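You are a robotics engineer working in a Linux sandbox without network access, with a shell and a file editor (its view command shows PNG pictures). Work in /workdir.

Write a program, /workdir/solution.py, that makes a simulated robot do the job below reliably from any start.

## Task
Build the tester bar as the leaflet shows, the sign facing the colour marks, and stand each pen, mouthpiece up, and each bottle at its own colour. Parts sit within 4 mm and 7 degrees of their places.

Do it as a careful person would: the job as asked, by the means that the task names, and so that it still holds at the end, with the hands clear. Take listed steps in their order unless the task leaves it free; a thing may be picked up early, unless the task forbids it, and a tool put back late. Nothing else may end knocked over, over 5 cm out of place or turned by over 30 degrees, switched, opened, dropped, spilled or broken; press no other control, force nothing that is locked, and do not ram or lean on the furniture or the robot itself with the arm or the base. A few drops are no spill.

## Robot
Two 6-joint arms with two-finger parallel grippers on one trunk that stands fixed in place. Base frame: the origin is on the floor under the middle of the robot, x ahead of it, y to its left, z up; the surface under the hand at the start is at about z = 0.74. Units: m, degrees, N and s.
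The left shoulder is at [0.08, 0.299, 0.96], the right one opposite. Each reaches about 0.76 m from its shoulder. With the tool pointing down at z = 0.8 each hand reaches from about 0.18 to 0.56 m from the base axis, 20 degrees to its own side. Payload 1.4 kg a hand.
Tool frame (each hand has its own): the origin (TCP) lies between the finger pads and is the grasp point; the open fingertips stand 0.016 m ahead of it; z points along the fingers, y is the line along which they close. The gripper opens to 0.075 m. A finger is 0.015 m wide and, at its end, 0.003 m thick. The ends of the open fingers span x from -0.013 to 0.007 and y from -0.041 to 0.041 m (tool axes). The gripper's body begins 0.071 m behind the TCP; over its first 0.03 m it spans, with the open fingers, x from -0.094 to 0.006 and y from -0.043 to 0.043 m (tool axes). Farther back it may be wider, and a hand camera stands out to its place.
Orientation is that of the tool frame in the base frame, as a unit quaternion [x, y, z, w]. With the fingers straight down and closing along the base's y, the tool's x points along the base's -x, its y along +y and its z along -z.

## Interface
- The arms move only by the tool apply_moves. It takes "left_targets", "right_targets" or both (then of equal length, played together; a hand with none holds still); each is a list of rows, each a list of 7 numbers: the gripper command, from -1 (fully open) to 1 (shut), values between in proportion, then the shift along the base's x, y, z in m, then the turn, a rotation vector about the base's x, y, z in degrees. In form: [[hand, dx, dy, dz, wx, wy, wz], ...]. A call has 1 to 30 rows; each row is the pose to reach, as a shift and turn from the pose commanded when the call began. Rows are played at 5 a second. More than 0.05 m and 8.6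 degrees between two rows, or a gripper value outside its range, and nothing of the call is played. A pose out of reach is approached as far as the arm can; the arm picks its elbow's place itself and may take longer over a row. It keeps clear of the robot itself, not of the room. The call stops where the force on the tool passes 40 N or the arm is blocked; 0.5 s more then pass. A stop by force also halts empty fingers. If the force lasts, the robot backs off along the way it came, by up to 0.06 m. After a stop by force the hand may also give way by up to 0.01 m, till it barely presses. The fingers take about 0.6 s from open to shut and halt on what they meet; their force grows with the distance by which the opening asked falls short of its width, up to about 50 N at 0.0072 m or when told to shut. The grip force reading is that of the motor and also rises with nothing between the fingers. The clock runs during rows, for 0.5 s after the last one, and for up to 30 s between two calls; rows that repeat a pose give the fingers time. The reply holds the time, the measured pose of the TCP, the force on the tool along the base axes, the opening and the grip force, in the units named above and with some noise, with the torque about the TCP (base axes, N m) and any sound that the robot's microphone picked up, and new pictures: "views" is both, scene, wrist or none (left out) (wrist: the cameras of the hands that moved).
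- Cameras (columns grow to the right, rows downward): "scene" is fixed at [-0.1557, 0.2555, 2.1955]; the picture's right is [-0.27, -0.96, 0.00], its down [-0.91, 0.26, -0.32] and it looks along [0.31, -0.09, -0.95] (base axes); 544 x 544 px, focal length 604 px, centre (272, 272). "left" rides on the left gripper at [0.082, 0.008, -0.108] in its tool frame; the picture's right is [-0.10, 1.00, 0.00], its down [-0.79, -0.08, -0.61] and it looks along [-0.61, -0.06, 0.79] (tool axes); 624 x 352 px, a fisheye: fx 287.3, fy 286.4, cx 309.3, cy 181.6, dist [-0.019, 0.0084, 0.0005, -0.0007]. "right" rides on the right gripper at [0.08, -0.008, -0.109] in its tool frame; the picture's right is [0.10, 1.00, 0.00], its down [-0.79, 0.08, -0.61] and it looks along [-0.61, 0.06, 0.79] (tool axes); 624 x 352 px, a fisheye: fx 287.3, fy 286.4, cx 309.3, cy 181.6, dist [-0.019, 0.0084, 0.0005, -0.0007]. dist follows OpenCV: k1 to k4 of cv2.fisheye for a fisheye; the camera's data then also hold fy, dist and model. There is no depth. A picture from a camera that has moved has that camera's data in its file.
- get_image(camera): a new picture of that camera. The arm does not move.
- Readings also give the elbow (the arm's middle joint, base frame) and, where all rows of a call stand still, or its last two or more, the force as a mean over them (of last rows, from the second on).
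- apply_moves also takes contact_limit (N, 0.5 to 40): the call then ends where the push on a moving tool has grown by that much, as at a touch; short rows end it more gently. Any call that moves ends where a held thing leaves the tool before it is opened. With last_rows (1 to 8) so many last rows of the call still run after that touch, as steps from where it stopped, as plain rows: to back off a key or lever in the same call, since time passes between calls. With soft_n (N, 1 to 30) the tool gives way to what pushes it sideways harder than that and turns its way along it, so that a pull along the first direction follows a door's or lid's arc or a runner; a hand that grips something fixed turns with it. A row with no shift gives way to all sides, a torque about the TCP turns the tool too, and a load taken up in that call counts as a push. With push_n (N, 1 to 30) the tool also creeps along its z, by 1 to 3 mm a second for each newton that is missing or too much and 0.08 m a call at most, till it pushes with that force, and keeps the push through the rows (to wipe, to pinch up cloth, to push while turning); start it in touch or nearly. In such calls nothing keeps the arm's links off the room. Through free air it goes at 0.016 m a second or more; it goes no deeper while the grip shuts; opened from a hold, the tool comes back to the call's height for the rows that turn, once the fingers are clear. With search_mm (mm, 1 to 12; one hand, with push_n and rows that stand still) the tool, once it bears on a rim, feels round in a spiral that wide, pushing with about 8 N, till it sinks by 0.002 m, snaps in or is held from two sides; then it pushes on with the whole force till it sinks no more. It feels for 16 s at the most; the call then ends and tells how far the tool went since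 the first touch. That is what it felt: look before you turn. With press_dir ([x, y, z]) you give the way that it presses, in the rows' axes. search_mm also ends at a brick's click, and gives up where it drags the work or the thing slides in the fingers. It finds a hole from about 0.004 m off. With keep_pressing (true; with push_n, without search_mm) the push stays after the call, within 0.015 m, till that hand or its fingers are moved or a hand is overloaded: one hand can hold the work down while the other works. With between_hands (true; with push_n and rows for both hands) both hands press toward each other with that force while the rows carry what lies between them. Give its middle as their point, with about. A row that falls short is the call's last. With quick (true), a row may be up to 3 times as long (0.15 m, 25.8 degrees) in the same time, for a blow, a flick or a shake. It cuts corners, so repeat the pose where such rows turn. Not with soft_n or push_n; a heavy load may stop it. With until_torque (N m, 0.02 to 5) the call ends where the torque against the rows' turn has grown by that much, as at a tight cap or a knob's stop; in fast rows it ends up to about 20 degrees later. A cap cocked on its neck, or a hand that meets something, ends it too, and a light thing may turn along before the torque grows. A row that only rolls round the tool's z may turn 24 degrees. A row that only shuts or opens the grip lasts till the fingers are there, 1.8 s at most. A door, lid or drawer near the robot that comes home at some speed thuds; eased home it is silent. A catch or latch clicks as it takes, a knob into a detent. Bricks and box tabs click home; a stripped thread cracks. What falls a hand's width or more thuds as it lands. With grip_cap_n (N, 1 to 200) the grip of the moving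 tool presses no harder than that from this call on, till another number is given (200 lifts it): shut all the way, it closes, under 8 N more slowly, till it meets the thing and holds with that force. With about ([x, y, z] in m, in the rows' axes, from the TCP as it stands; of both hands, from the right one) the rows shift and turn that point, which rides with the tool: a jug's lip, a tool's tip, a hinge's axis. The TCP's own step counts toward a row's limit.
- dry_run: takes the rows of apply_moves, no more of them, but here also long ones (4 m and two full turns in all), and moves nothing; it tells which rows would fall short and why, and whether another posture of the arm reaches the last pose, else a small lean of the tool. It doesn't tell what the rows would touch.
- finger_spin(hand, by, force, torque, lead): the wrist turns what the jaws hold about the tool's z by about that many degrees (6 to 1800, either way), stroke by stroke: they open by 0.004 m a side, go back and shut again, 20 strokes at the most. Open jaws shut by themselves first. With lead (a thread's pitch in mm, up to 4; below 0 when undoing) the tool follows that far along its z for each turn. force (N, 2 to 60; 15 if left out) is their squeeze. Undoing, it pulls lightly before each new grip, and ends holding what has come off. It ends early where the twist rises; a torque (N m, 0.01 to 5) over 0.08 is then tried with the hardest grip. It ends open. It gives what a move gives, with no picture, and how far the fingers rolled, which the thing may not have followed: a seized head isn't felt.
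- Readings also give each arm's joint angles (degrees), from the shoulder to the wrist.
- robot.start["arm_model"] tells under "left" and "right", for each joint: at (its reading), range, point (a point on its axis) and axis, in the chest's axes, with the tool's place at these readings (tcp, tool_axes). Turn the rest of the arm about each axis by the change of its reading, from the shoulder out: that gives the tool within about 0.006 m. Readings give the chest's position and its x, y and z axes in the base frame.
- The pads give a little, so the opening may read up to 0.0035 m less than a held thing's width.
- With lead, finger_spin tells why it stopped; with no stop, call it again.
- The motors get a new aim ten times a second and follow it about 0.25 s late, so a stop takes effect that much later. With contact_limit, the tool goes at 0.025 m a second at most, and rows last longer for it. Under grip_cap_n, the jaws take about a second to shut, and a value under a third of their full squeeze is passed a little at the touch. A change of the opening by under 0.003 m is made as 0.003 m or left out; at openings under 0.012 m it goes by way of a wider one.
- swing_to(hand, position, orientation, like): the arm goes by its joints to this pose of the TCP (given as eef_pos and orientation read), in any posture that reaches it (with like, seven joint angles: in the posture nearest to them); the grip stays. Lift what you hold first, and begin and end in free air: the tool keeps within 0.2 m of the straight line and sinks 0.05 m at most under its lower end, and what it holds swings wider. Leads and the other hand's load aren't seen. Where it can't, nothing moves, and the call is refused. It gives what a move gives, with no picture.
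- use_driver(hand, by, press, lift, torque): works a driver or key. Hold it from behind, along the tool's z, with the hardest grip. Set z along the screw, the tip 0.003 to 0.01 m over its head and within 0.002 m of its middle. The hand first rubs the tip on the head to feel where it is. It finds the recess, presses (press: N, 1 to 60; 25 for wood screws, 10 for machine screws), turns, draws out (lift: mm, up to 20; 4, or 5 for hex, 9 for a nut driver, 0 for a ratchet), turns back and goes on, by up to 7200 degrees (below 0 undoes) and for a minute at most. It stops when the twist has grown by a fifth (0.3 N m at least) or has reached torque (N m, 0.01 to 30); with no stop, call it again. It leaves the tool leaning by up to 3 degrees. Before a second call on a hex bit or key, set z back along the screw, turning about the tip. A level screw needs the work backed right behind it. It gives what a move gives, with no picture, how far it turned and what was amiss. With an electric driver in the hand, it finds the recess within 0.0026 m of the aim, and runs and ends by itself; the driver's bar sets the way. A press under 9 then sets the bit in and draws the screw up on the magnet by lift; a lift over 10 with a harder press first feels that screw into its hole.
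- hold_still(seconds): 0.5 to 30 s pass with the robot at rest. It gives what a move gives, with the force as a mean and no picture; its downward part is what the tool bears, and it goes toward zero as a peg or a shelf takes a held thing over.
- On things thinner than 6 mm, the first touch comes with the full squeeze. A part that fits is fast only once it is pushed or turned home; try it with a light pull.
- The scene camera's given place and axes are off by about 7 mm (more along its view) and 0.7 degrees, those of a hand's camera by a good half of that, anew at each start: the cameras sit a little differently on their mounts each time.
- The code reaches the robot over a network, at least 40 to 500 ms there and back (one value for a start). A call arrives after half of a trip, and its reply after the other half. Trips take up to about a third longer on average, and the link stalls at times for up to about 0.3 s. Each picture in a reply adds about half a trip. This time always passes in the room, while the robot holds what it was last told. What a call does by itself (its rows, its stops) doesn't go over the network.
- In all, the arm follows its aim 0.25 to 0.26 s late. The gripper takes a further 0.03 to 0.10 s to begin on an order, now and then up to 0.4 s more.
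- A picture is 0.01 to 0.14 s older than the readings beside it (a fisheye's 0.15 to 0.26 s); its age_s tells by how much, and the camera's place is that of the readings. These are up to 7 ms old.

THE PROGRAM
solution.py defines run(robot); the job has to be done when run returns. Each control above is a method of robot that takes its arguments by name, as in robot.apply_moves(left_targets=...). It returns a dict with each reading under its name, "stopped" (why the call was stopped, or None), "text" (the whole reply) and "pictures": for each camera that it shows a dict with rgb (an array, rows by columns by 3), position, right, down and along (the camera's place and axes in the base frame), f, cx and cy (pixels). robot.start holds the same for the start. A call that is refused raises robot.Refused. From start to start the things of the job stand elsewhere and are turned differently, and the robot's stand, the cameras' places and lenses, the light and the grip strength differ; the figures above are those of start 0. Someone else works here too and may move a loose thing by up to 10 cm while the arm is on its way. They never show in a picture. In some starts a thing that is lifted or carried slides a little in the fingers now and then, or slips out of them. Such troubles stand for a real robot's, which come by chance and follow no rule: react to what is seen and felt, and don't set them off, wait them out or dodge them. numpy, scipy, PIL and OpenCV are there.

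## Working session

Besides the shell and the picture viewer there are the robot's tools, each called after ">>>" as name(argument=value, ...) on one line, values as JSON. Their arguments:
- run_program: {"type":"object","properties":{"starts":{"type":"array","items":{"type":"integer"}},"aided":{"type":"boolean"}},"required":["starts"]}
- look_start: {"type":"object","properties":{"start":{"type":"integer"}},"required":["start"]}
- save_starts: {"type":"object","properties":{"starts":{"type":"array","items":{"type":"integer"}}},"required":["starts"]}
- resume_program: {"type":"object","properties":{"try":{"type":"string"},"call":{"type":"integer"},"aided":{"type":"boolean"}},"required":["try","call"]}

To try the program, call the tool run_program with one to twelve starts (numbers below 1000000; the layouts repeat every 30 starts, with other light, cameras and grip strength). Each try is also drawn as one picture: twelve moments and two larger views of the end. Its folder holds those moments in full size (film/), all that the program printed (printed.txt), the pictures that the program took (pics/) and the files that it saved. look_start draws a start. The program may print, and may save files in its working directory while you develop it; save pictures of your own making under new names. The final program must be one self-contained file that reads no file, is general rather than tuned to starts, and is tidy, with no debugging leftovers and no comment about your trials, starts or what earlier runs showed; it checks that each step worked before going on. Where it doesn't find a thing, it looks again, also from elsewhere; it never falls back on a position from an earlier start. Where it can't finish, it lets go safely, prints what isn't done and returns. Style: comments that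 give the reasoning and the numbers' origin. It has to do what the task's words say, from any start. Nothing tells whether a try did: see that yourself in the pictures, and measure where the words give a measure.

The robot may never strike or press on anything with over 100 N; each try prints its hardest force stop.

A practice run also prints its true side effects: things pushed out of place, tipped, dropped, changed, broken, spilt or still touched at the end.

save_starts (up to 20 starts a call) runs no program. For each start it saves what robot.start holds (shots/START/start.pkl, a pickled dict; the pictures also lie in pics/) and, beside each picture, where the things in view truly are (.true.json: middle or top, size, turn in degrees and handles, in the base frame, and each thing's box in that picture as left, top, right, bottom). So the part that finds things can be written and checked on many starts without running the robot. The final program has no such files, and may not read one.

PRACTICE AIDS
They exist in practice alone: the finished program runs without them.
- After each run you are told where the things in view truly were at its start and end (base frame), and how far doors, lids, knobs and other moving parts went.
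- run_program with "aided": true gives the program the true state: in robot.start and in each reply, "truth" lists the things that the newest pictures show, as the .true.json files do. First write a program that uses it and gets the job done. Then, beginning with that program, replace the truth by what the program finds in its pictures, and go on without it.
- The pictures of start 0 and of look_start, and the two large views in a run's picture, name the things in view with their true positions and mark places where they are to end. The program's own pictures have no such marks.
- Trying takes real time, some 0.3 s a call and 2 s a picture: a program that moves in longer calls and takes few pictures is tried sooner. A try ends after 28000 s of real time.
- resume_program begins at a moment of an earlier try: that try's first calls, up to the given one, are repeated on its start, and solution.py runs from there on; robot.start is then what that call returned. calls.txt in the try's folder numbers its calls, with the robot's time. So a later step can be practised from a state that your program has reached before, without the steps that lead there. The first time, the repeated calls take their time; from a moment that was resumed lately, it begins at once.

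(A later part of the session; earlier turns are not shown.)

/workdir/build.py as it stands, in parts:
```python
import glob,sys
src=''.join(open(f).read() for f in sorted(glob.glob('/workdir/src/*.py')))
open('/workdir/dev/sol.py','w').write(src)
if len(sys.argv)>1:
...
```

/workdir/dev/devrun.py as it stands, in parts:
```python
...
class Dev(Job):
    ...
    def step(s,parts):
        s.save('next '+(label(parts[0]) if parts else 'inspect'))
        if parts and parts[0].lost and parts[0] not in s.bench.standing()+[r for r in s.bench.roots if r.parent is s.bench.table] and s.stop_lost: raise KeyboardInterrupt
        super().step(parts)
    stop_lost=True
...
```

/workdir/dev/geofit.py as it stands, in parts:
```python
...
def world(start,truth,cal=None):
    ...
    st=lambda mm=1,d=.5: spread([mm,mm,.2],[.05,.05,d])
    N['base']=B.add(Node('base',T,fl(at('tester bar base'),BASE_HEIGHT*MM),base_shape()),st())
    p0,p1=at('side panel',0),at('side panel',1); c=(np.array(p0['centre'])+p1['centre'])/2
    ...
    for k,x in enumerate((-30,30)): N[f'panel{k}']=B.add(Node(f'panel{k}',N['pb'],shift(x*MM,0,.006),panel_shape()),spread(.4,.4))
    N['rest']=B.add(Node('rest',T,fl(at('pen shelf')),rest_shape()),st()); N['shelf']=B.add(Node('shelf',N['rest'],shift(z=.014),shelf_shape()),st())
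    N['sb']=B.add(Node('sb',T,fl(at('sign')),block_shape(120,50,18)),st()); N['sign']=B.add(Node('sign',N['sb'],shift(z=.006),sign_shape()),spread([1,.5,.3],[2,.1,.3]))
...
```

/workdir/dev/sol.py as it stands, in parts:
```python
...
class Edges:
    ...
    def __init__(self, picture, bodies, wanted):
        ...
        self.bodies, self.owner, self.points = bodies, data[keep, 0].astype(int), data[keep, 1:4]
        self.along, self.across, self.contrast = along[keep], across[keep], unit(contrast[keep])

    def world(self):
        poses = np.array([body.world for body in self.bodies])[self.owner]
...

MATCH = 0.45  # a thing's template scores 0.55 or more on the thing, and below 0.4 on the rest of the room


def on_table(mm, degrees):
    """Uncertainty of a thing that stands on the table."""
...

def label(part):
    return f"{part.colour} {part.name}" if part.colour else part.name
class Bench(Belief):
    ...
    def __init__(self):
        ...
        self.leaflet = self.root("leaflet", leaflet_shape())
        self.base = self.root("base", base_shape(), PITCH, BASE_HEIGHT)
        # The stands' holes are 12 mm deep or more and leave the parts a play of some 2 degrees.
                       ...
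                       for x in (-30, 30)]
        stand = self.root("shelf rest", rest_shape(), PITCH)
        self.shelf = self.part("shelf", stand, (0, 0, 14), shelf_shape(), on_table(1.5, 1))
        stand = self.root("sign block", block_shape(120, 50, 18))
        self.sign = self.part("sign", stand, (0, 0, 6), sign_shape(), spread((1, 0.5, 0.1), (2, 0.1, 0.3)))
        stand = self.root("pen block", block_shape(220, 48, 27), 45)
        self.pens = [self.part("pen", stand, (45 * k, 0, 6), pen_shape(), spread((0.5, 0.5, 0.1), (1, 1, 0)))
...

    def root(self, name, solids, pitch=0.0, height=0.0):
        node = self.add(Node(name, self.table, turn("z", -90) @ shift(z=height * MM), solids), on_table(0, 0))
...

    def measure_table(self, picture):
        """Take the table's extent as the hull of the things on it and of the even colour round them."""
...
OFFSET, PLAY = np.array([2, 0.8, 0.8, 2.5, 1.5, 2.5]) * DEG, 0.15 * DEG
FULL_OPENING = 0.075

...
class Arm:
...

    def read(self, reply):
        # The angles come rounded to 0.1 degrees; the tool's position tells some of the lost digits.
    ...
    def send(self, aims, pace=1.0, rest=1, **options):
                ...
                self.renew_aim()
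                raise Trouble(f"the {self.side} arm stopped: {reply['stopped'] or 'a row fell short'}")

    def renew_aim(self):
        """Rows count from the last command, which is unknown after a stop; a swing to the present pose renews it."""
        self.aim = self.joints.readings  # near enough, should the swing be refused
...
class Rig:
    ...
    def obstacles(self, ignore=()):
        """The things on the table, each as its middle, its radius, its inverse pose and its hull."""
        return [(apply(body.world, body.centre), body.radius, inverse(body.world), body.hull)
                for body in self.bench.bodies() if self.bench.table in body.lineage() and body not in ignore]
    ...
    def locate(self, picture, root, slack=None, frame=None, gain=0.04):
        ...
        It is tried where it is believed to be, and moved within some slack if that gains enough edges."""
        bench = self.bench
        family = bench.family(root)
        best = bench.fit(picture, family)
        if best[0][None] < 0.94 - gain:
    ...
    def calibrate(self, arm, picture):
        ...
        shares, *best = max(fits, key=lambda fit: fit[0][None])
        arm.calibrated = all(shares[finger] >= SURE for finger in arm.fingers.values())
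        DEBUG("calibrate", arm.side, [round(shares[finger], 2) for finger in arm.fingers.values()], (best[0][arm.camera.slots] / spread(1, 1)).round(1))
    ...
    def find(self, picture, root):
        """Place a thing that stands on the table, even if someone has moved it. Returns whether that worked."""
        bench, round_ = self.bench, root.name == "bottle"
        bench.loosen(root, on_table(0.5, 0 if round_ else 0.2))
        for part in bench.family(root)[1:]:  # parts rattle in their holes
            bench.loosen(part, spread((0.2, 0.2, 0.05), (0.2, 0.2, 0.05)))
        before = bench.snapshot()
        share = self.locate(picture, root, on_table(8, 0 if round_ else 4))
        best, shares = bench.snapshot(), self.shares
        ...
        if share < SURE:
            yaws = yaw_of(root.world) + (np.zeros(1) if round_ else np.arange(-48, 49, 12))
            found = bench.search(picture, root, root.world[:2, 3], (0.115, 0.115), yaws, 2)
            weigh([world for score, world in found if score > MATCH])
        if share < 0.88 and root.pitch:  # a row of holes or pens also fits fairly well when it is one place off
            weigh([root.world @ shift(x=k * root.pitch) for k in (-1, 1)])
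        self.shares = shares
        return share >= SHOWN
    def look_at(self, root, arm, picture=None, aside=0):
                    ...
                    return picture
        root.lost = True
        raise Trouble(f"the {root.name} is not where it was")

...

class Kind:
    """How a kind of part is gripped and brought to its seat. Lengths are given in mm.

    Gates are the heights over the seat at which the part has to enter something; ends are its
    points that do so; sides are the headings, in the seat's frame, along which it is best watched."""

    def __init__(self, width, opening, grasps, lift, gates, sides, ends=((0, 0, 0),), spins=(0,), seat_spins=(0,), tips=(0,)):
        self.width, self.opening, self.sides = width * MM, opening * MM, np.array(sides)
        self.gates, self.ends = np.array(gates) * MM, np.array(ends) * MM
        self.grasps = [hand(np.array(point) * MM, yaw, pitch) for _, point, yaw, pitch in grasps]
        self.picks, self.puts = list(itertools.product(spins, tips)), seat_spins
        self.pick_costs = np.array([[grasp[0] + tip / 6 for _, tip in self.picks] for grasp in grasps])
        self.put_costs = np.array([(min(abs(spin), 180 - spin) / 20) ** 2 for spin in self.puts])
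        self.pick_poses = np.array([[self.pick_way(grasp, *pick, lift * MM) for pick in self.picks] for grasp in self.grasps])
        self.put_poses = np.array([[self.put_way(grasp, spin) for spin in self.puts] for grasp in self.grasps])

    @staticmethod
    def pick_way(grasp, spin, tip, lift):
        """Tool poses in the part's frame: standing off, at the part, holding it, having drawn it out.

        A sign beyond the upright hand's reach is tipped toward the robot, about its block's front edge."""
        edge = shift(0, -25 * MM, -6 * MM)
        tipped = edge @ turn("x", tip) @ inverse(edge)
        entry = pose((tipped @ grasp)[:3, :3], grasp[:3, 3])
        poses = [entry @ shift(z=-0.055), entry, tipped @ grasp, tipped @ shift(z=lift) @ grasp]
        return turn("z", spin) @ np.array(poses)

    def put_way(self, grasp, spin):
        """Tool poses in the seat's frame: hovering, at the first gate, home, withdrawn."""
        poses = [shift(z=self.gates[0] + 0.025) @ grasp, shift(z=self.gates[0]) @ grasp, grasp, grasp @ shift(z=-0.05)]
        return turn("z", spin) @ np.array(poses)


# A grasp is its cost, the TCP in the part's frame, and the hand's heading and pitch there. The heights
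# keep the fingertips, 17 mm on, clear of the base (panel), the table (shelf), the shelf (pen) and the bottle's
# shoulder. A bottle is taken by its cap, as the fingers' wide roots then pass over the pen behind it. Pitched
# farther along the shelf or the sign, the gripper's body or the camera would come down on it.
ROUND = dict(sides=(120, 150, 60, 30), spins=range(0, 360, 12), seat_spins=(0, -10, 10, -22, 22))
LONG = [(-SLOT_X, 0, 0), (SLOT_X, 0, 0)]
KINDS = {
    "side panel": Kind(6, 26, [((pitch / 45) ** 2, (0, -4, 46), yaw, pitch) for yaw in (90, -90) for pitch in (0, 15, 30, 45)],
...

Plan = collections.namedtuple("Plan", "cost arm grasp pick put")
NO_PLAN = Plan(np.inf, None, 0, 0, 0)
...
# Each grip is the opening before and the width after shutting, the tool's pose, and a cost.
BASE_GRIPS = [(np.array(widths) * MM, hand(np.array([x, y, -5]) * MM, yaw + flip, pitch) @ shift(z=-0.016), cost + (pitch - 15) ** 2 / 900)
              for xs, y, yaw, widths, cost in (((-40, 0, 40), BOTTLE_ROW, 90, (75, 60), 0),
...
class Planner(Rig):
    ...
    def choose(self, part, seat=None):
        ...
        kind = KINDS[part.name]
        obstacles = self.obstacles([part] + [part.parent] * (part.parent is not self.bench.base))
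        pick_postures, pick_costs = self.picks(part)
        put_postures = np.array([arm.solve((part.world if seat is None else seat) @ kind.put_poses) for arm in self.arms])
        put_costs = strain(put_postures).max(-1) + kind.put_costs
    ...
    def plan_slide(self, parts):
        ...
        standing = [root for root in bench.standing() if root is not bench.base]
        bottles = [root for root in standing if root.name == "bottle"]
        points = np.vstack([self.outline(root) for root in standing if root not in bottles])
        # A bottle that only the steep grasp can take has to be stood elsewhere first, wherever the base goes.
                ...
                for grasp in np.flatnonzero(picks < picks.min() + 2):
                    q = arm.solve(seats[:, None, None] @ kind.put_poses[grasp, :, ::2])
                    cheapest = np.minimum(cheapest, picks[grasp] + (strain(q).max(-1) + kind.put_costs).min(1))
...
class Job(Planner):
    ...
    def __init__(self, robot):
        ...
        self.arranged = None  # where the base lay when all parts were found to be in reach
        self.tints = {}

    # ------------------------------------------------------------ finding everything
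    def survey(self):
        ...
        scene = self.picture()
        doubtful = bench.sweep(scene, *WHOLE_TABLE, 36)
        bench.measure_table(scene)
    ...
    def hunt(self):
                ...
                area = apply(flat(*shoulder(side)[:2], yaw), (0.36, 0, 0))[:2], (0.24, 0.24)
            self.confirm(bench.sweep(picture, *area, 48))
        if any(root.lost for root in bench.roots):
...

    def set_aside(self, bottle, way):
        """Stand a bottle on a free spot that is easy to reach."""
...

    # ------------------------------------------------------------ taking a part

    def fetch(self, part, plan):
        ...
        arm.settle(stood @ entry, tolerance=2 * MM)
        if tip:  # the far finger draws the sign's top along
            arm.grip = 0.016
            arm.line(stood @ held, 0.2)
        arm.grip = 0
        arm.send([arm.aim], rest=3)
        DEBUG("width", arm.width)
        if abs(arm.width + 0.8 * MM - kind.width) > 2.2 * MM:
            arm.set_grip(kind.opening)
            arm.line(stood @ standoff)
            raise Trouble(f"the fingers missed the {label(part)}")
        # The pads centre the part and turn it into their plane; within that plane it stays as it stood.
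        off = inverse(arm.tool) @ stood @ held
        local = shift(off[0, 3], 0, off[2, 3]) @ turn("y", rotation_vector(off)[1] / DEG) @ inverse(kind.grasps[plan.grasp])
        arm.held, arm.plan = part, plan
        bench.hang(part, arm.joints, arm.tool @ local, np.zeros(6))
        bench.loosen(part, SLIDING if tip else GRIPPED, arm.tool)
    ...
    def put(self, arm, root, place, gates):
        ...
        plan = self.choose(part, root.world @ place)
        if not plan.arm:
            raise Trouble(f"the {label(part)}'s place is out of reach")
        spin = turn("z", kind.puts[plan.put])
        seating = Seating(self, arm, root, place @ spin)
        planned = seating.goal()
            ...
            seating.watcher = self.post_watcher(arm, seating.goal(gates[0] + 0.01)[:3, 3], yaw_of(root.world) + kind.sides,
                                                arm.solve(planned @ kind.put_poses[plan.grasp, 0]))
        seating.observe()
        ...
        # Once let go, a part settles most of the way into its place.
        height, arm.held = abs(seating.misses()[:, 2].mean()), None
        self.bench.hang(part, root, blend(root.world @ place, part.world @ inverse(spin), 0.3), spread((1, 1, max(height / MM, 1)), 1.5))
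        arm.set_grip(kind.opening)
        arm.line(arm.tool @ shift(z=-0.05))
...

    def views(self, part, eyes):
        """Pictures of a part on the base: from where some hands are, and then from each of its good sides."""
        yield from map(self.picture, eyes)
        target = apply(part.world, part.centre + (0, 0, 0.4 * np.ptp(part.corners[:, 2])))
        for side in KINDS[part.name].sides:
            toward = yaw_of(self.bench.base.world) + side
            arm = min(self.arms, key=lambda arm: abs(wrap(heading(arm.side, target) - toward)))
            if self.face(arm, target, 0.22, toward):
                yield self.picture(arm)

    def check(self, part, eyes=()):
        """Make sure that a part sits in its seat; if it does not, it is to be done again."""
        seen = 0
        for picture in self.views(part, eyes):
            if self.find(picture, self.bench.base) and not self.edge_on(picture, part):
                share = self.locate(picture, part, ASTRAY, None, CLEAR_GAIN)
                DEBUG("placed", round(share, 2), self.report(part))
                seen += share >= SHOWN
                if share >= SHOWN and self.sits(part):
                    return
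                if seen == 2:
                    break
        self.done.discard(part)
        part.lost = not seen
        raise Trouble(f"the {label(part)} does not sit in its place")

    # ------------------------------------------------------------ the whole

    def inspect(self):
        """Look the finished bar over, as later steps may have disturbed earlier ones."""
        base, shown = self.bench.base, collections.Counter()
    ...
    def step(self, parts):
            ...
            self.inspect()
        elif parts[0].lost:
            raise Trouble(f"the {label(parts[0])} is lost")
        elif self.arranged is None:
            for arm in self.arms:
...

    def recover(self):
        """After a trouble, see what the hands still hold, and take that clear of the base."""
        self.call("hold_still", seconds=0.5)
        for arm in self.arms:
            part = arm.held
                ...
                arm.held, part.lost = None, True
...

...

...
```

```bash
cd /workdir; cat > dev/ed.py <<'E'
def sub(f,a,b,n=1):
    s=open(f).read(); assert s.count(a)>=1,(f,a); assert n!=1 or s.count(a)==1,(f,a,s.count(a)); open(f,'w').write(s.replace(a,b))
def between(f,a,b,new):
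    s=open(f).read(); i=s.index(a); j=s.index(b,i+1); open(f,'w').write(s[:i]+new+s[j:])
G,A,R,P,J,S,V,B=['/workdir/src/'+n for n in('10_geom.py','40_arm.py','45_rig.py','50_plan.py','60_job.py','20_shapes.py','30_vision.py','35_bench.py')]
E
python3 - <<'E'
import sys; sys.path.insert(0,'dev')
from ed import *
between(R,'    def viewpoints(','    def face(','''    def viewpoints(self, arm, target, distance, toward, busy=()):
        """Postures from which the hand's camera sees a point, best first.

        Best is at that distance, along one of those headings and 45 degrees down. The other arm may be in any
        busy posture. The lens is so wide that the hand may point past the target, which often makes room."""
        ranges = np.array([(-100, 100), (15, 65), (-60, 60), (-42, 42), (13, 25), (0.9, 2.4)])
        yaw, down, roll, skew, gaze, far = self.bench.random.uniform(*ranges.T, (5000, 6)).T
        yaw += heading(arm.side, target)
        sight = Rotation.from_euler("ZYX", np.c_[yaw, down, roll], degrees=True)
        poses = np.tile(np.eye(4), (len(yaw), 1, 1))
        # The line of sight leans from the tool's z toward the fingers by gaze, so that it passes beyond their tips.
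        poses[:, :3, :3] = (sight * Rotation.from_euler("ZY", np.c_[skew, gaze - 90], degrees=True)).as_matrix() @ DOWN[:3, :3]
        eyes = target - sight.apply((distance, 0, 0)) * far[:, None]
        poses[:, :3, 3] = eyes - poses[:, :3, :3] @ arm.camera.local[:3, 3]
        postures, aside = arm.solve(poses), np.abs(wrap(yaw[:, None] - np.ravel(toward))).min(1)
        costs = strain(postures) + 2.5 * far + (aside / 35) ** 2 + ((down - 45) / 25) ** 2 + (skew / 35) ** 2 + ((gaze - 22) / 12) ** 2
        obstacles, other = self.obstacles(), self.other(arm)
        things = [body for body in self.bench.bodies() if self.bench.table in body.lineage()]
        screens = [other.spheres(posture, other.width) for posture in busy[1:3]]
        order = np.argsort(costs)[:np.isfinite(costs).sum()]
        for q, eye in zip(postures[order], eyes[order]):
            if (all(self.in_sight(eye, target, *screen) for screen in screens)
                    and self.clearance(arm, q, arm.grip, obstacles, arm.load) > 1.5 * ROOMY
                    and all(self.gap(arm, q, posture) > ROOMY for posture in busy)
                    and cast(things, eye, unit(target - eye)[None])[0][0] > np.linalg.norm(target - eye) - 0.025
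                    and self.in_sight(eye, target, *[a[:WRIST] for a in arm.spheres(q, 0)])):
                yield q

''')
sub(R,'''GAZE = 23  # the camera sees best just past the fingertips, on a line that leans so far from the tool's z
''','')
sub(R,'radii[WRIST:]).min() - 5 * MM]','radii[WRIST:]).min() + 15 * MM]')
sub(R,'''from the obstacles, the robot's body, itself and the table."""''','''from the obstacles, the robot's body and the table.

        The hand may come 15 mm nearer to its own upper arm, as that distance is known better."""''')
sub('dev/twatch.py',"q=next(P.viewpoints","t=time.time(); q=next(P.viewpoints")
sub('dev/twatch.py',"        arm.held=None;","        tt=max(tt,time.time()-t)\n        if q is not None and s==13: print(apply(inverse(forward(w.side,q)@w.camera.local),target)); \n        arm.held=None;")
sub('dev/twatch.py',"    for part in parts:","    tt=0\n    for part in parts:")
sub('dev/twatch.py',"print(out,flush","print(out,'%.1fs'%tt,flush")
E
python3 build.py; export OMP_NUM_THREADS=1; (timeout 400 python3 dev/twatch.py 13 16 19 21 24 > /tmp/w2.txt 2>&1 ) & timeout 570 python3 dev/twatch.py 0 1 2 5 7 > /tmp/w1.txt 2>&1; wait; cat /tmp/w1.txt /tmp/w2.txt
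```

```text
0 [0.4 0.3] -89 n24 b0 sil0@32 sil0@33 shl0@36 sil1@35 pel0@31 pel0@33 pel1@36 pel1@34 pel1@35 bol2@32 bol2@31 bol2@33 bol2@33 bol2@36  0.3s
1 [0.3 0.1] -25 n10 b0 sil0@32 sil0@33 shl0@30 sil2@28 per1@32 per0@38 per1@43 per1@34 per1@34 bor2@43 bor2@44 bor1@43 bor2@39 bor2@40  0.8s
2 [0.4 0.2] -117 n10 b0 sil0@33 sil0@27 shl0@33 sil6@42 pel1@30 pel1@39 pel2@29 pel2@32 pel3@38 bol3@32 bol1@36 bol2@35 bol2@38 bol2@40  0.6s
5 [0.4 0.2] -29 n12 b0 sil0@36 sil0@36 shl0@30 sil4@30 pel1@43 per1@36 per1@31 per1@29 per1@34 bor1@37 bor1@42 bor1@39 bor1@40 bor2@35  0.9s
7 [0.4 0.2] -108 n3 b0 sil0@32 sil0@36 shl0@34 sil1@31 pel0@32 pel0@30 pel1@35 pel2@44 pel2@30 bol5@32 bol2@36 bol2@36 bol2@38 bol2@40  0.6s
[ 0.  -0.1  0.3]
[-0.  -0.1  0.3]
[-0.  -0.1  0.3]
[-0.  -0.1  0.3]
[-0.2 -0.1  0.3]
[-0.2 -0.1  0.3]
[ 0.1 -0.1  0.3]
[-0.3 -0.1  0.4]
[-0.2 -0.1  0.4]
[ 0.2 -0.1  0.3]
[ 0.1 -0.1  0.4]
[-0.1 -0.1  0.4]
[-0.2 -0.1  0.3]
[-0.2 -0.1  0.4]
13 [0.3 0.2] -23 n13 b0 sil1@34 sil0@35 shl0@32 sil4@30 per0@38 per0@33 per1@35 per2@46 per1@43 bor2@38 bor2@38 bor1@43 bor1@37 bor2@41  0.7s
16 [0.3 0.2] -27 n7 b1 sil0@36 sil0@39 shl0@40 sil1@31 per0@50 per0@37 per1@31 per2@29 per1@36 bor1@38 bor2@36 bor1@44 bor2@43  0.9s
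19 [0.3 0.1] -27 n6 b1 sil1@34 sil0@38 shl3@31 sil1@30 per0@42 per0@46 per1@35 per2@37 per1@43 bor1@44 bor1@37 bor3@42 bor2@43  0.9s
21 [0.4 0.2] -23 n16 b0 sil0@32 sil0@37 shl0@32 sil6@23 per2@33 per2@35 per2@31 per2@29 per1@39 bor2@38 bor2@42 bor1@44 bor1@37 bor1@43  1.0s
24 [0.4 0.2] -23 n7 b0 sil0@32 sil0@37 shl0@32 sil2@30 per1@40 per0@36 per1@31 per1@29 per1@42 bor2@38 bor2@42 bor1@44 bor1@37 bor1@43  0.8s
```

```bash
cd /workdir; python3 - <<'E'
import sys; sys.path.insert(0,'dev')
from ed import *
sub(R,'arm.calibrated = all(shares[finger] >= SURE','arm.calibrated = all(shares[finger] >= 0.65')
# ---- vision: search keeps the thing's tilt, turns are relative
between(V,'    def search(self','        size = np.ptp','''    def search(self, picture, root, middle, reach, yaws, count=1):
        """The places within reach of middle where the picture looks most like a thing on the table, turned by one of yaws.

        Returns (score, pose) pairs, best first."""
        kept, family = root.local, self.family(root)
        start = shift(*-root.middle[:2]) @ root.world
''')
sub(V,'world = shift(*centre - start[:2, 3]) @ start @ turn("z", yaw)','world = flat(*centre, yaw) @ start')
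sub(V,'feet = apply(world, root.centre) * (1, 1, 0) + (0, 0, TABLE_Z + 6 * MM) + moves','feet = np.r_[centre, TABLE_Z + 6 * MM] + moves')
sub(V,'return scores.max(), shift(*moves[scores.argmax()]) @ world, yaw','return scores.max(), shift(*moves[scores.argmax()]) @ world, yaw')
sub(V,'scan(fine, world[:2, 3], yaw + k','scan(fine, apply(world, root.centre)[:2], yaw + k')
sub(V,'''    @functools.cached_property
    def skin''','''    @property
    def middle(self):
        return apply(self.world, self.centre)

    @functools.cached_property
    def skin''')
sub(V,'self.colour, self.lost, self.pitch = None, False, 0.0','self.colour, self.lost, self.fallen = None, False, False')
for f in (V,R,J):
    s=open(f).read().replace('apply(body.world, body.centre)','body.middle'); open(f,'w').write(s)
# ---- bench
between(B,'def on_table','def label','''PITCHES = {"base": PITCH, "shelf rest": PITCH, "pen block": 45}  # of the things that repeat themselves along their length
# How parts lie once they have fallen. A flat sign is too wide for the fingers, so it is not sought.
FALLEN = {"pen": [shift(z=PEN_RADIUS * MM) @ turn("x", -90)], "bottle": [shift(z=BOTTLE_RADIUS * MM) @ turn("x", -90)],
          "shelf": [np.eye(4)], "side panel": [shift(z=3 * MM) @ turn("y", angle) for angle in (-90, 90)], "sign": []}


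def on_table(root, mm, degrees):
    """Uncertainty of a thing on the table, and the frame in which it holds. A fallen part may lean on something."""
    if root.fallen:
        return spread(mm, degrees), shift(*root.middle)
    return spread((mm, mm, 0.1), (0.03, 0.03, 0 if root.name == "bottle" else degrees)), root.world


''')
sub(B,'''the rest of the room


PITCHES''','''the rest of the room
PITCHES''')
sub(B,'base_shape(), PITCH, BASE_HEIGHT)','base_shape())')
sub(B,'rest_shape(), PITCH)','rest_shape())')
sub(B,'block_shape(220, 48, 27), 45)','block_shape(220, 48, 27))')
sub(B,'shelf_shape(), on_table(1.5, 1))','shelf_shape(), spread((1.5, 1.5, 0.1), (0.03, 0.03, 1)))')
between(B,'    def root(self','    def measure_table','''    def root(self, name, solids):
        node = self.add(Node(name, self.table, solids=solids), np.zeros(6))
        height, most = {"base": (BASE_HEIGHT * MM, 180), "bottle": (0, 0)}.get(name, (0, 48))
        node.rests = [(flat(0, 0, -90, height), most)]  # facing the robot, or turned by up to so many degrees
        node.lost = True
        self.roots.append(node)
        return node

    def part(self, name, stand, place, solids, sigma):
        return self.add(Node(name, stand, shift(*np.array(place) * MM), solids), sigma)

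    def lose(self, thing):
        """Note that a thing is not where it was thought to be. If it is a part, it may have fallen."""
        if thing.name in FALLEN:
            thing.rests = [(np.eye(4), 0)] * (thing.name == "bottle") + [(rest, 180) for rest in FALLEN[thing.name]]
        if thing not in self.roots:
            self.roots.append(thing)
        thing.parent, thing.lost = self.table, True

    def stand(self, root, world, mm, degrees):
        root.fallen = root.name in FALLEN and (root.name != "bottle" or tilt_of(world) > 45)
        self.hang(root, self.table, world, np.zeros(6))
        self.loosen(root, *on_table(root, mm, degrees))
        root.lost = False

    def standing(self):
        return [root for root in self.roots if root.parent is self.table and not root.lost]

    def sweep(self, picture, middle, reach):
        """Search a picture for the lost things, the large ones first, as they hide false matches. Returns those placed."""
        lost = [root for root in self.roots if root.lost]
        for root in lost:
            found = [(0, None)]
            for root.local, most in root.rests:
                found += self.search(picture, root, middle, reach, np.arange(-most, most + 1, 12))
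            score, world = max(found, key=lambda result: result[0])
            DEBUG(root.colour or root.name, round(float(score), 2), end='; ')
            if score > (0 if root is self.leaflet else MATCH):  # that only counts as an obstacle, so its best match will do
                self.stand(root, world, 5, 2.5)
        return [root for root in lost if not root.lost and root is not self.leaflet]

''')
# ---- rig
sub(R,'''        bench, round_ = self.bench, root.name == "bottle"
        bench.loosen(root, on_table(0.5, 0 if round_ else 0.2))
''','''        bench = self.bench
        bench.loosen(root, *on_table(root, 0.5, 0.2))
''')
sub(R,'self.locate(picture, root, on_table(8, 0 if round_ else 4))','self.locate(picture, root, *on_table(root, 8, 4))')
sub(R,'''            yaws = yaw_of(root.world) + (np.zeros(1) if round_ else np.arange(-48, 49, 12))
            found = bench.search(picture, root, root.world[:2, 3], (0.115, 0.115), yaws, 2)
''','''            yaws = [0] if root.name == "bottle" and not root.fallen else np.arange(-48, 49, 12)
            found = bench.search(picture, root, root.middle[:2], (0.115, 0.115), yaws, 2)
''')
sub(R,'''        if share < 0.88 and root.pitch:  # a row of holes or pens also fits fairly well when it is one place off
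            weigh([root.world @ shift(x=k * root.pitch) for k in (-1, 1)])
''','''        if share < 0.88 and root.name in PITCHES:  # a row of holes or pens also fits fairly well when it is one place off
            weigh([root.world @ shift(x=k * PITCHES[root.name] * MM) for k in (-1, 1)])
''')
sub(R,'''        root.lost = True
        raise Trouble(f"the {root.name} is not where it was")''','''        self.bench.lose(root)
        raise Trouble(f"the {label(root)} is not where it was")''')
# ---- plan
between(P,'class Kind:','Plan = coll','''class Kind:
    """How a kind of part is gripped and brought to its seat. Lengths are given in mm.

    Gates are the heights over the seat at which the part has to enter something; ends are its
    points that do so; sides are the headings, in the seat's frame, along which it is best watched."""

    def __init__(self, width, opening, grasps, gates, sides, lift=None, ends=((0, 0, 0),), spins=(0,), seat_spins=(0,), tips=(0,)):
        self.width, self.opening, self.sides = width * MM, opening * MM, np.array(sides)
        self.gates, self.ends = np.array(gates) * MM, np.array(ends) * MM
        self.grasps = [hand(np.array(point) * MM, yaw, pitch) @ shift(z=0 if lift else -FINGERTIP) for _, point, yaw, pitch in grasps]
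        self.picks, self.puts = list(itertools.product(spins, tips)), seat_spins
        self.pick_costs = np.array([[grasp[0] + tip / 6 for _, tip in self.picks] for grasp in grasps])
        self.put_costs = np.array([(min(abs(spin), 180 - spin) / 20) ** 2 for spin in self.puts])
        self.pick_poses = np.array([[self.pick_way(grasp, *pick, lift) for pick in self.picks] for grasp in self.grasps])
        self.homes = np.array([[[turn("z", spin) @ grasp @ shift(z=-back) for back in (0, 0, 0, 0.05)]
                                for spin in self.puts] for grasp in self.grasps])

    @staticmethod
    def pick_way(grasp, spin, tip, lift):
        """Tool poses in the part's frame: standing off, at the part, holding it, having drawn it out.

        A sign beyond the upright hand's reach is tipped toward the robot, about its block's front edge."""
        edge = shift(0, -25 * MM, -6 * MM)
        tipped = edge @ turn("x", tip) @ inverse(edge)
        entry = pose((tipped @ grasp)[:3, :3], grasp[:3, 3])
        drawn = tipped @ shift(z=lift * MM) @ grasp if lift else entry @ shift(z=-0.04)
        return turn("z", spin) @ np.array([entry @ shift(z=-0.055), entry, tipped @ grasp, drawn])

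    def put_poses(self, seat, grasp=slice(None)):
        """Tool poses for each spin at a seat: hovering, at the first gate, home, withdrawn."""
        return np.array([shift(z=height) for height in (self.gates[0] + 0.025, self.gates[0], 0, 0)]) @ seat @ self.homes[grasp]


LONG = [(-SLOT_X, 0, 0), (SLOT_X, 0, 0)]
ROUND = dict(sides=(120, 150, 60, 30), seat_spins=(0, -10, 10, -22, 22))
SEATS = {"side panel": dict(gates=[RIM - SLOT_FLOOR], sides=(0, 180), ends=[(0, -30, 0), (0, 30, 0)]),
         "shelf": dict(gates=[TAB_TOP - PANEL_BODY], sides=(90, -90), ends=LONG, seat_spins=(0, 180)),
         "sign": dict(gates=[FORK + NOTCH, FORK, NOTCH], sides=(90, -90), ends=LONG),
         "pen": dict(gates=[SHELF_LEVEL + 6 - PEN_FLOOR, RIM - PEN_FLOOR], **ROUND),
         "bottle": dict(gates=[RIM - BOTTLE_FLOOR], **ROUND)}

# A grasp is its cost, the TCP in the part's frame, and the hand's heading and pitch there. The heights
# keep the fingertips clear of the base (panel), the table (shelf), the shelf (pen) and the bottle's shoulder.
# A bottle is taken by its cap, as the fingers' wide roots then pass over the pen behind it. Pitched
# farther along the shelf or the sign, the gripper's body or the camera would come down on it.
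KINDS = {
    "side panel": Kind(6, 26, [((pitch / 45) ** 2, (0, -4, 46), yaw, pitch) for yaw in (90, -90) for pitch in (0, 15, 30, 45)],
                       lift=35, **SEATS["side panel"]),
    "shelf": Kind(42, 62, [((pitch / 35) ** 2, (0, 0, 6.5), 0, pitch) for pitch in (0, 15, 30, -12, -24)],
                  lift=30, spins=(0, 180), **SEATS["shelf"]),
    "sign": Kind(4, 26, [((pitch / 35) ** 2, (0, 0, 78), yaw, pitch) for yaw in (0, 180) for pitch in (-22, -11, 0, 15, 30, 38)],
                 lift=30, tips=range(0, 31, 3), **SEATS["sign"]),
    "pen": Kind(14, 32, [(((pitch - 30) / 22) ** 2, (0, 0, 95), 90, pitch) for pitch in range(25, 66, 5)],
                lift=45, spins=range(0, 360, 12), **SEATS["pen"]),
    "bottle": Kind(14.6, 30, [(((pitch - 40) / 20) ** 2, (0, 0, 60.5), 90, pitch) for pitch in (32, 40, 48, -20)],
                   lift=30, spins=range(0, 360, 12), **SEATS["bottle"]),
}

# A fallen part is taken with the fingertips, whose place is given here, just over the table. The hand leans toward
# the part's foot by the 33 degrees that its body allows, so that it is short of level once the part is upright.
# Square grasps serve to turn a part that lies the wrong way.
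SLANTS = [(0, 1, 57), (0.5, 1, 65), (1, 1, 75), (3, 1, 90), (3, -1, -90)]
FALLEN_KINDS = {
    "side panel": Kind(60, 75, [(cost, (0, 0, 40), yaw + 90 * side, pitch) for cost, side, pitch in SLANTS[1:] for yaw in (90, -90)],
                       **SEATS["side panel"]),
    "shelf": Kind(42, 62, [(0, (0, 0, 1), 0, 0)], spins=(0, 180), **SEATS["shelf"]),
    "pen": Kind(14, 32, [(cost, (0, 3.5, 88), 90 * side, pitch) for cost, side, pitch in SLANTS], **SEATS["pen"]),
    "bottle": Kind(14.6, 30, [(cost, (0, 5, 51), 90 * side, pitch) for cost, side, pitch in SLANTS], **SEATS["bottle"]),
}


def kind_of(part):
    return (FALLEN_KINDS if part.fallen else KINDS)[part.name]


''')
sub(P,'@ shift(z=-0.016), cost','@ shift(z=-FINGERTIP), cost')
sub(A,'FULL_OPENING = 0.075','FULL_OPENING, FINGERTIP = 0.075, 0.016')
import re
for f in (P,J):
    s=open(f).read(); s=re.sub(r'KINDS\[(part|arm\.held)\.name\]',r'kind_of(\1)',s); open(f,'w').write(s)
sub(P,'arm.solve((part.world if seat is None else seat) @ kind.put_poses)','arm.solve(kind.put_poses(part.world if seat is None else seat))')
sub(P,'q = arm.solve(seats[:, None, None] @ kind.put_poses[grasp, :, ::2])','q = arm.solve(kind.put_poses(seats[:, None, None], grasp)[:, :, ::2])')
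sub(J,'arm.solve(planned @ kind.put_poses[plan.grasp, 0])','arm.solve(kind.put_poses(planned, plan.grasp)[0])')
sub(P,'''obstacles = self.obstacles([part] + [part.parent] * (part.parent is not self.bench.base))''','''obstacles = self.obstacles([part] + [part.parent] * (part.parent is not self.bench.base))''')
sub(P,'''        bottles = [root for root in standing if root.name == "bottle"]
''','''        bottles = [root for root in standing if root.name == "bottle" and not root.fallen]
''')
# ---- job
sub(J,'''            root.lost = True
            raise''','''            job.bench.lose(root)
            raise''')
sub(J,'bench.sweep(scene, *WHOLE_TABLE, 36)','bench.sweep(scene, *WHOLE_TABLE)')
sub(J,'bench.sweep(picture, *area, 48)','bench.sweep(picture, *area)')
between(J,'    def set_aside','    # ------------------------------------------------------------ taking','''    def set_aside(self, part, way):
        """Put a bottle, or a fallen part with its foot toward the arm, on a free spot that is easy to reach."""
        table, seat = self.bench.table, self.bench.base.world @ self.seat(part)
        side = "left" if part.name in ("side panel", "shelf") or seat[1, 3] > 0.2 else "right"
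        for spot in self.free_spots(part, way, (0.36, 0.2 * SIDES[side])):
            rest = min(FALLEN[part.name] if part.fallen else [np.eye(4)], key=lambda rest: np.abs(rest[2, :3] - part.world[2, :3]).max())
            yaw = heading(side, spot) - (np.arctan2(rest[1, 2], rest[0, 2]) / DEG if tilt_of(rest) > 45 else 90)
            place = flat(*spot, yaw, table.world[2, 3]) @ shift(*-apply(rest, part.centre)[:2]) @ rest
            plan = self.choose(part, place)
            if plan.arm and not (part.fallen and plan.put):
                if not plan.arm.held:
                    self.fetch(part, plan)
                self.put(plan.arm, table, inverse(table.world) @ place, [])
                return self.look_at(part, plan.arm, self.picture(plan.arm))
        raise Trouble(f"there is no free spot for the {label(part)}")

''')
sub(J,'''        if tip:  # the far finger draws the sign's top along
            arm.grip = 0.016
            arm.line(stood @ held, 0.2)
''','''        if tip:  # the far finger draws the sign's top along
            arm.grip = 0.016
            with contextlib.suppress(Trouble):  # the robot stops if the sign, cocked between the fingers, comes free
                arm.line(stood @ held, 0.2)
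            arm.settle(stood @ held, tolerance=4 * MM)
''')
sub(J,'''            arm.line(stood @ standoff)
            raise''','''            arm.line(stood @ standoff)
            if part.parent is not bench.table:
                self.check(part)
            raise''')
sub(J,'''        arm.held, arm.plan = part, plan
''','''        arm.held, arm.plan, self.source = part, plan, (part.parent, part.local)
''')
sub(J,'''        self.tints = {}
''','''        self.source = None  # what the part that was taken last stood on, and where
        self.tints = {}
''')
sub(J,'''        height, arm.held = abs(seating.misses()[:, 2].mean()), None
''','''        height, arm.held = abs(seating.misses()[:, 2].mean()), None
        part.fallen &= root is self.bench.table
''')
sub(J,'''        if not plan.arm:
            self.arranged = None
            raise Trouble(f"the {label(part)} is out of reach")
''','''        if not plan.arm and part.fallen and not self.shunned[part]:
            self.shunned[part] += 1
            return self.set_aside(part, base.world[None])
        if not plan.arm:
            self.arranged, self.shunned[part] = None, 0
            raise Trouble(f"the {label(part)} is out of reach")
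''')
sub(J,'''        watcher = self.put(plan.arm, base, self.seat(part), kind_of(part).gates)
        self.done.add(part)
''','''        watcher = self.put(plan.arm, base, self.seat(part), kind_of(part).gates)
''')
between(J,'    def views(self','    # ------------------------------------------------------------ the whole','''    def views(self, part, eyes):
        """Pictures of a part: from where some hands are, and then from each of its good sides."""
        yield from map(self.picture, eyes)
        target = apply(part.world, part.centre + (0, 0, 0.4 * np.ptp(part.corners[:, 2])))
        for side in kind_of(part).sides:
            toward = yaw_of(part.parent.world) + side
            arm = min(self.arms, key=lambda arm: abs(wrap(heading(arm.side, target) - toward)) / 200
                      + np.linalg.norm(target - shoulder(arm.side)) + bool(arm.held))
            if self.face(arm, target, 0.22, toward):
                yield self.picture(arm)

    def check(self, part, eyes=()):
        """Make sure that a part is on its stand or, if it is on the base, that it sits in its seat and so is done."""
        bench, seen = self.bench, 0
        self.done.discard(part)
        for picture in self.views(part, eyes):
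            if self.find(picture, part.parent) and not self.edge_on(picture, part):
                share = self.locate(picture, part, ASTRAY, None, CLEAR_GAIN)
                DEBUG("placed", round(share, 2), self.report(part))
                seen += share >= SHOWN
                if share >= SHOWN and part.parent is bench.base and self.sits(part):
                    return self.done.add(part)
                if seen == 2:
                    break
        if not seen:
            bench.lose(part)
        if not seen or part.parent is bench.base:
            raise Trouble(f"the {label(part)} does not sit in its place")

''')
sub(J,'''        elif parts[0].lost:
            raise Trouble(f"the {label(parts[0])} is lost")
''','')
between(J,'    def recover(self','    def work(self','''    def recover(self):
        """After a trouble, see what the hands still hold, and take that clear of the base."""
        self.call("hold_still", seconds=0.5)
        for arm in self.arms:
            if arm.held and arm.width < kind_of(arm.held).width / 2:
                self.trace(arm)
            elif arm.held:
                self.lift_clear(arm)

    def trace(self, arm):
        """Look for a part that has slipped out of the fingers close over its stand or its seat; else it is lost."""
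        bench, part, arm.held = self.bench, arm.held, None
        print(f"the {label(part)} has slipped out of the fingers")
        over = [(root, root.world @ place) for root, place in (self.source, (bench.base, self.seat(part)))
                if root is not bench.table and np.linalg.norm((root.world @ place - part.world)[:2, 3]) < 0.03]
        if over:
            bench.hang(part, *over[-1], ASTRAY)
            part.fallen = False
        else:
            bench.lose(part)
        arm.line(arm.tool @ shift(z=-0.03))
        arm.set_grip(FULL_OPENING / 2)
        if over:
            self.check(part)

''')
sub(J,'''                arm.held, part.lost = None, True
                arm.set_grip(FULL''','''                arm.held = None
                self.bench.lose(part)
                arm.set_grip(FULL''')
E
grep -n "on_table\|KINDS\[" src/*.py; grep -n "on_table\|put_poses\|sweep" dev/draw.py dev/tplan.py dev/twatch.py dev/devrun.py
```

```text
src/35_bench.py:12:def on_table(root, mm, degrees):
src/35_bench.py:72:        self.loosen(root, *on_table(root, mm, degrees))
src/45_rig.py:205:        bench.loosen(root, *on_table(root, 0.5, 0.2))
src/45_rig.py:209:        share = self.locate(picture, root, *on_table(root, 8, 4))
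dev/twatch.py:13:        planned=B.base.world@P.seat(part)@turn('z',kind.puts[plan.put]); busy=arm.solve(planned@kind.put_poses[plan.grasp,0])
```

```bash
cd /workdir; python3 - <<'E'
import sys; sys.path.insert(0,'dev')
from ed import *
sub(J,'''        if not plan.arm and part.fallen and not self.shunned[part]:
            self.shunned[part] += 1
            return self.set_aside(part, base.world[None])
        if not plan.arm:
            self.arranged, self.shunned[part] = None, 0
''','''        if not plan.arm and part.fallen:
            self.set_aside(part, base.world[None])
            plan = self.choose(part, base.world @ self.seat(part))
        if not plan.arm:
            self.arranged = None
''')
sub(J,'''        for spot in self.free_spots(part, way, (0.36, 0.2 * SIDES[side])):
            rest = min(FALLEN[part.name] if part.fallen else [np.eye(4)], key=lambda rest: np.abs(rest[2, :3] - part.world[2, :3]).max())
''','''        rests = FALLEN[part.name] if part.fallen else [np.eye(4)]
        for spot, rest in itertools.product(self.free_spots(part, way, (0.36, 0.2 * SIDES[side])), rests):
''')
sub(A,'''                raise Trouble(f"the {self.side} arm stopped: {reply['stopped'] or 'a row fell short'}")
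''','''                raise Trouble(f"the {self.side} arm stopped: {reply['stopped'] or 'a row fell short'}")
            if self.bereft:
                raise Trouble(f"the {self.side} hand is empty")
''')
sub(A,'''    def read(self, reply):''','''    @property
    def bereft(self):
        """Whether the fingers have closed on the place of the part that they held."""
        return self.held and self.width < kind_of(self.held).width / 2

    def read(self, reply):''')
sub(J,'if arm.held and arm.width < kind_of(arm.held).width / 2:','if arm.bereft:')
sub('dev/twatch.py','planned@kind.put_poses[plan.grasp,0]','kind.put_poses(planned,plan.grasp)[0]')
sub('dev/devrun.py',"        if parts and parts[0].lost and parts[0] not in s.bench.standing()+[r for r in s.bench.roots if r.parent is s.bench.table] and s.stop_lost: raise KeyboardInterrupt\n","")
E
python3 build.py; cat dev/draw.py; ls dev/*.py; grep -l "ob_" dev/*.py
```

```text
from sol import *
def overlay(B,pic,scale=1.5,bodies=None):
    al=B.bodies(); e=Edges(pic,al,bodies or al)
    im=cv2.resize(pic.rgb[...,::-1],None,fx=scale,fy=scale,interpolation=cv2.INTER_CUBIC)
    if len(e.owner):
        t,f=e.measure(pic,1.5); px=pic.pixels(e.world()); ok=f&(abs(((t-px)*e.across).sum(1))<1)
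        for p,k in zip(px,ok): cv2.circle(im,tuple(((p+.5)*scale-.5).round().astype(int).tolist()),0 if scale<2 else 1,(255,255,0) if k else (255,0,255),-1 if scale>=2 else 2)
    return im[::-1,::-1].copy() if pic.dist is not None else im
def tile(ims,cols):
    h=max(i.shape[0] for i in ims); w=max(i.shape[1] for i in ims)
    ims=[np.pad(i,((0,h-i.shape[0]),(0,w-i.shape[1]),(0,0))) for i in ims]
    while len(ims)%cols: ims.append(np.zeros_like(ims[0]))
    return np.vstack([np.hstack(ims[i:i+cols]) for i in range(0,len(ims),cols)])
def set_truth(B,s,err=(0,0),mm=5):
    from tscene import truth_of
    for r,t in truth_of(B,s).items():
        B.stand(r,flat(t['centre'][0]+err[0],t['centre'][1]+err[1],t['yaw'],r.world[2,3]),mm,2.5)
def load(f):
    import json
    from PIL import Image
    d=json.load(open(f[:-4]+'.json')); d=d.get('camera',d) if isinstance(d.get('camera'),dict) else d
    d['rgb']=np.array(Image.open(f).convert('RGB')); return d
def picfile(run,n):
    """file of the picture taken in call n"""
    import glob
    k=sum('get_image' in l for l in open(run+'/calls.txt').readlines()[:n])
    return sorted(f for f in glob.glob(run+'/pics/*.png') if '/000_' not in f)[k-1]
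def wire(pic,bodies,scale,im=None,col=(0,255,255)):
    if im is None: im=cv2.resize((255*(pic.rgb[...,::-1]/255)**.55).astype('u1'),None,fx=scale,fy=scale,interpolation=cv2.INTER_CUBIC)
    for b in bodies:
        for s in b.solids:
            S=Solid(s.corners/MM,None)
            for p in pic.pixels(apply(b.world,S.samples[::2,0])): cv2.circle(im,tuple(((p+.5)*scale-.5).round().astype(int).tolist()),1,col,-1)
    return im
dev/calib1.py
dev/core0.py
dev/devrun.py
dev/dims.py
dev/draw.py
dev/e1.py
dev/e2.py
dev/ed.py
dev/ffit.py
dev/ffit2.py
dev/fit0.py
dev/geofit.py
dev/sol.py
dev/t19.py
dev/tbrown.py
dev/tfeas.py
dev/tfeas2.py
dev/tfing.py
dev/tleaf.py
dev/toff.py
dev/tplan.py
dev/troute.py
dev/truth.py
dev/tscene.py
dev/tshort.py
dev/twatch.py
dev/devrun.py
```

```bash
cd /workdir; cat > dev/snap.py <<'E'
import sys; sys.path.insert(0,'/workdir/dev')
from draw import *
import pickle,glob,sol,json
sol.DEBUG=lambda *a,**k:0
def snap(run,f,J=None):
    o=pickle.load(open(f,'rb'))
    if J is None:
        class R: start=pickle.load(open('/workdir/shots/0/start.pkl','rb'))
        J=Job(R)
    N=J.bench.nodes
    for n,(p,l,lost,c) in zip(N,o['nodes']):
        n.parent=None if p is None else N[p]; n.local=l; n.lost=lost
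        if c: n.paint(c)
    for a,(r,e,w) in zip(J.arms,o['joints']):
        a.joints.errors=e; a.joints.read(r); a.width=w; a.calibrated=True
        for sign,fg in a.fingers.items(): fg.local=shift(y=sign*(w+MM)/2)
    J.bench.covariance=o['cov'].copy(); arm=J.arms[o['arm']]; arm.held=N[o['part']]
    pics=[Picture(load(picfile(run,n)),J.arms[s=='right'].camera) for s,n in o['pics']]
    return J,arm,N[o['part']],N[o['root']],pics,o
E
cat > dev/tshare.py <<'E'
from snap import *
import sol
src=open('/workdir/dev/sol.py').read()
rows=[]; J=None; rng=np.random.default_rng(0)
orig=Edges.__init__
for run in sys.argv[2:]:
  for f in sorted(glob.glob(run+'/ob_*.pkl'))[::2]:
    J,arm,part,root,pics,o=snap(run,f,J); B=J.bench
    if root is B.table: continue
    for p in pics: J.locate(p,root,*on_table(root,2,1))
    B.loosen(part,.2*GRIPPED,arm.tool)
    for p in pics: J.locate(p,part,None if J.edge_on(p,part) else SLIDING,arm.tool,CLEAR_GAIN)
    for p in pics:
        for wrong in (0,1):
            keep=part.local
            if wrong: part.local=nudge(rng.normal(size=6)*spread(8,4))@part.local
            e=Edges(p,B.bodies(),[part]); 
            if len(e.owner)>=12:
                t,fo=e.measure(p,1.5); ok=fo&(abs(((t-p.pixels(e.world()))*e.across).sum(1))<1)
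                rows.append((label(part) if part.name=='bottle' else part.name,p.camera is arm.camera,wrong,ok,e.size,f))
            part.local=keep
pickle.dump(rows,open(sys.argv[1],'wb'))
E
python3 - <<'E'
import sys; sys.path.insert(0,'dev')
from ed import *
sub(V,"        self.along, self.across, self.contrast = along[keep], across[keep], unit(contrast[keep])\n","        self.along, self.across, self.contrast = along[keep], across[keep], unit(contrast[keep])\n        self.size = np.linalg.norm(contrast[keep], axis=1)\n")
E
python3 build.py; export OMP_NUM_THREADS=1; (timeout 550 python3 dev/tshare.py /tmp/r1.pkl runs/018_start15 runs/018_start14 runs/018_start16 runs/018_start24) & timeout 550 python3 dev/tshare.py /tmp/r2.pkl runs/018_start18 runs/018_start20 runs/018_start17 runs/018_start22 runs/018_start23; wait
cat > /tmp/t.py <<'E'
import pickle,numpy as np,collections
R=pickle.load(open('/tmp/r1.pkl','rb'))+pickle.load(open('/tmp/r2.pkl','rb'))
G=collections.defaultdict(list)
for n,own,wr,ok,size,f in R: G[n,own,wr].append((ok,size))
bins=[22,35,50,70,100,140,400]
for k in sorted(G):
    if k[2]: continue
    ok=np.concatenate([a for a,b in G[k]]); sz=np.concatenate([b for a,b in G[k]])
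    W=lambda L:np.array([np.average(a,weights=np.minimum(b/70,1)**2) for a,b in L])
    U=lambda L:np.array([a.mean() for a,b in L])
    w=G[k[0],k[1],1]
    print('%-14s own%d n%d'%(k[0],k[1],len(G[k])),' '.join('%d:%.2f(%d%%)'%(a,ok[(sz>=a)&(sz<b)].mean(),100*((sz>=a)&(sz<b)).mean()) if ((sz>=a)&(sz<b)).any() else '-' for a,b in zip(bins,bins[1:])),'| U',np.percentile(U(G[k]),[0,50]).round(2),'W',np.percentile(W(G[k]),[0,50]).round(2),'wrong',np.percentile(W(w),[50,90]).round(2) if w else '')
E
python3 /tmp/t.py
```

```text
blue bottle    own0 n1 - - 50:0.50(13%) - 100:0.78(31%) 140:1.00(55%) | U [0.86 0.86] W [0.88 0.88] wrong [0. 0.]
blue bottle    own1 n1 - 35:0.00(0%) 50:0.12(6%) 70:0.75(6%) 100:0.81(13%) 140:0.86(72%) | U [0.79 0.79] W [0.81 0.81] wrong [0.15 0.15]
brown bottle   own0 n1 22:0.88(30%) - 50:1.00(7%) - - 140:0.75(61%) | U [0.81 0.81] W [0.78 0.78] wrong [0.37 0.37]
brown bottle   own1 n1 - 35:0.00(0%) 50:0.44(15%) - 100:1.00(11%) 140:0.82(72%) | U [0.78 0.78] W [0.8 0.8] wrong [0.15 0.15]
green bottle   own0 n2 - - 50:0.57(15%) 70:0.00(2%) 100:1.00(2%) 140:0.89(80%) | U [0.8  0.83] W [0.81 0.86] wrong [0.31 0.32]
green bottle   own1 n2 22:0.60(2%) 35:0.00(1%) 50:0.36(13%) 70:0.75(6%) 100:0.20(2%) 140:0.85(73%) | U [0.71 0.73] W [0.73 0.77] wrong [0.16 0.2 ]
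pen            own0 n37 22:0.80(1%) 35:1.00(0%) 50:0.77(8%) 70:0.68(13%) 100:0.95(31%) 140:0.90(45%) | U [0.62 0.88] W [0.59 0.88] wrong [0.16 0.47]
pen            own1 n58 22:0.37(7%) 35:0.59(0%) 50:0.43(5%) 70:0.61(8%) 100:0.96(35%) 140:0.78(43%) | U [0.58 0.78] W [0.58 0.82] wrong [0.13 0.22]
red bottle     own0 n2 - 35:1.00(4%) 50:0.57(15%) - 100:1.00(6%) 140:0.85(73%) | U [0.8  0.82] W [0.84 0.84] wrong [0.44 0.45]
red bottle     own1 n2 - 35:0.00(4%) 50:0.20(13%) 70:0.14(3%) 100:0.64(5%) 140:0.82(72%) | U [0.66 0.67] W [0.71 0.72] wrong [0.19 0.21]
shelf          own1 n13 - - 50:0.00(0%) 70:0.65(7%) 100:0.96(24%) 140:0.90(67%) | U [0.83 0.91] W [0.83 0.91] wrong [0.07 0.14]
side panel     own0 n37 22:0.08(9%) 35:0.34(2%) 50:0.37(3%) 70:0.50(0%) 100:0.70(0%) 140:0.91(83%) | U [0.54 0.82] W [0.69 0.9 ] wrong [0.24 0.4 ]
side panel     own1 n51 22:0.22(14%) 35:0.17(10%) 50:0.32(8%) 70:0.13(0%) 100:0.21(0%) 140:0.89(65%) | U [0.55 0.66] W [0.67 0.79] wrong [0.09 0.26]
sign           own0 n21 22:0.21(31%) 35:0.76(1%) 50:0.20(11%) 70:0.96(13%) 100:0.94(2%) 140:0.99(39%) | U [0.45 0.63] W [0.73 0.84] wrong [0.11 0.22]
sign           own1 n32 22:1.00(2%) 35:0.17(14%) 50:0.93(59%) 70:0.97(11%) - 140:0.98(11%) | U [0.64 0.88] W [0.71 0.89] wrong [0.13 0.26]
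yellow bottle  own0 n1 - 35:0.33(28%) 50:0.75(12%) 70:0.64(34%) 100:0.83(18%) 140:1.00(6%) | U [0.62 0.62] W [0.68 0.68] wrong [0.32 0.32]
yellow bottle  own1 n1 - 35:0.30(25%) 50:0.50(8%) 70:0.90(43%) 100:0.60(17%) 140:0.50(5%) | U [0.64 0.64] W [0.7 0.7] wrong [0.12 0.12]
```

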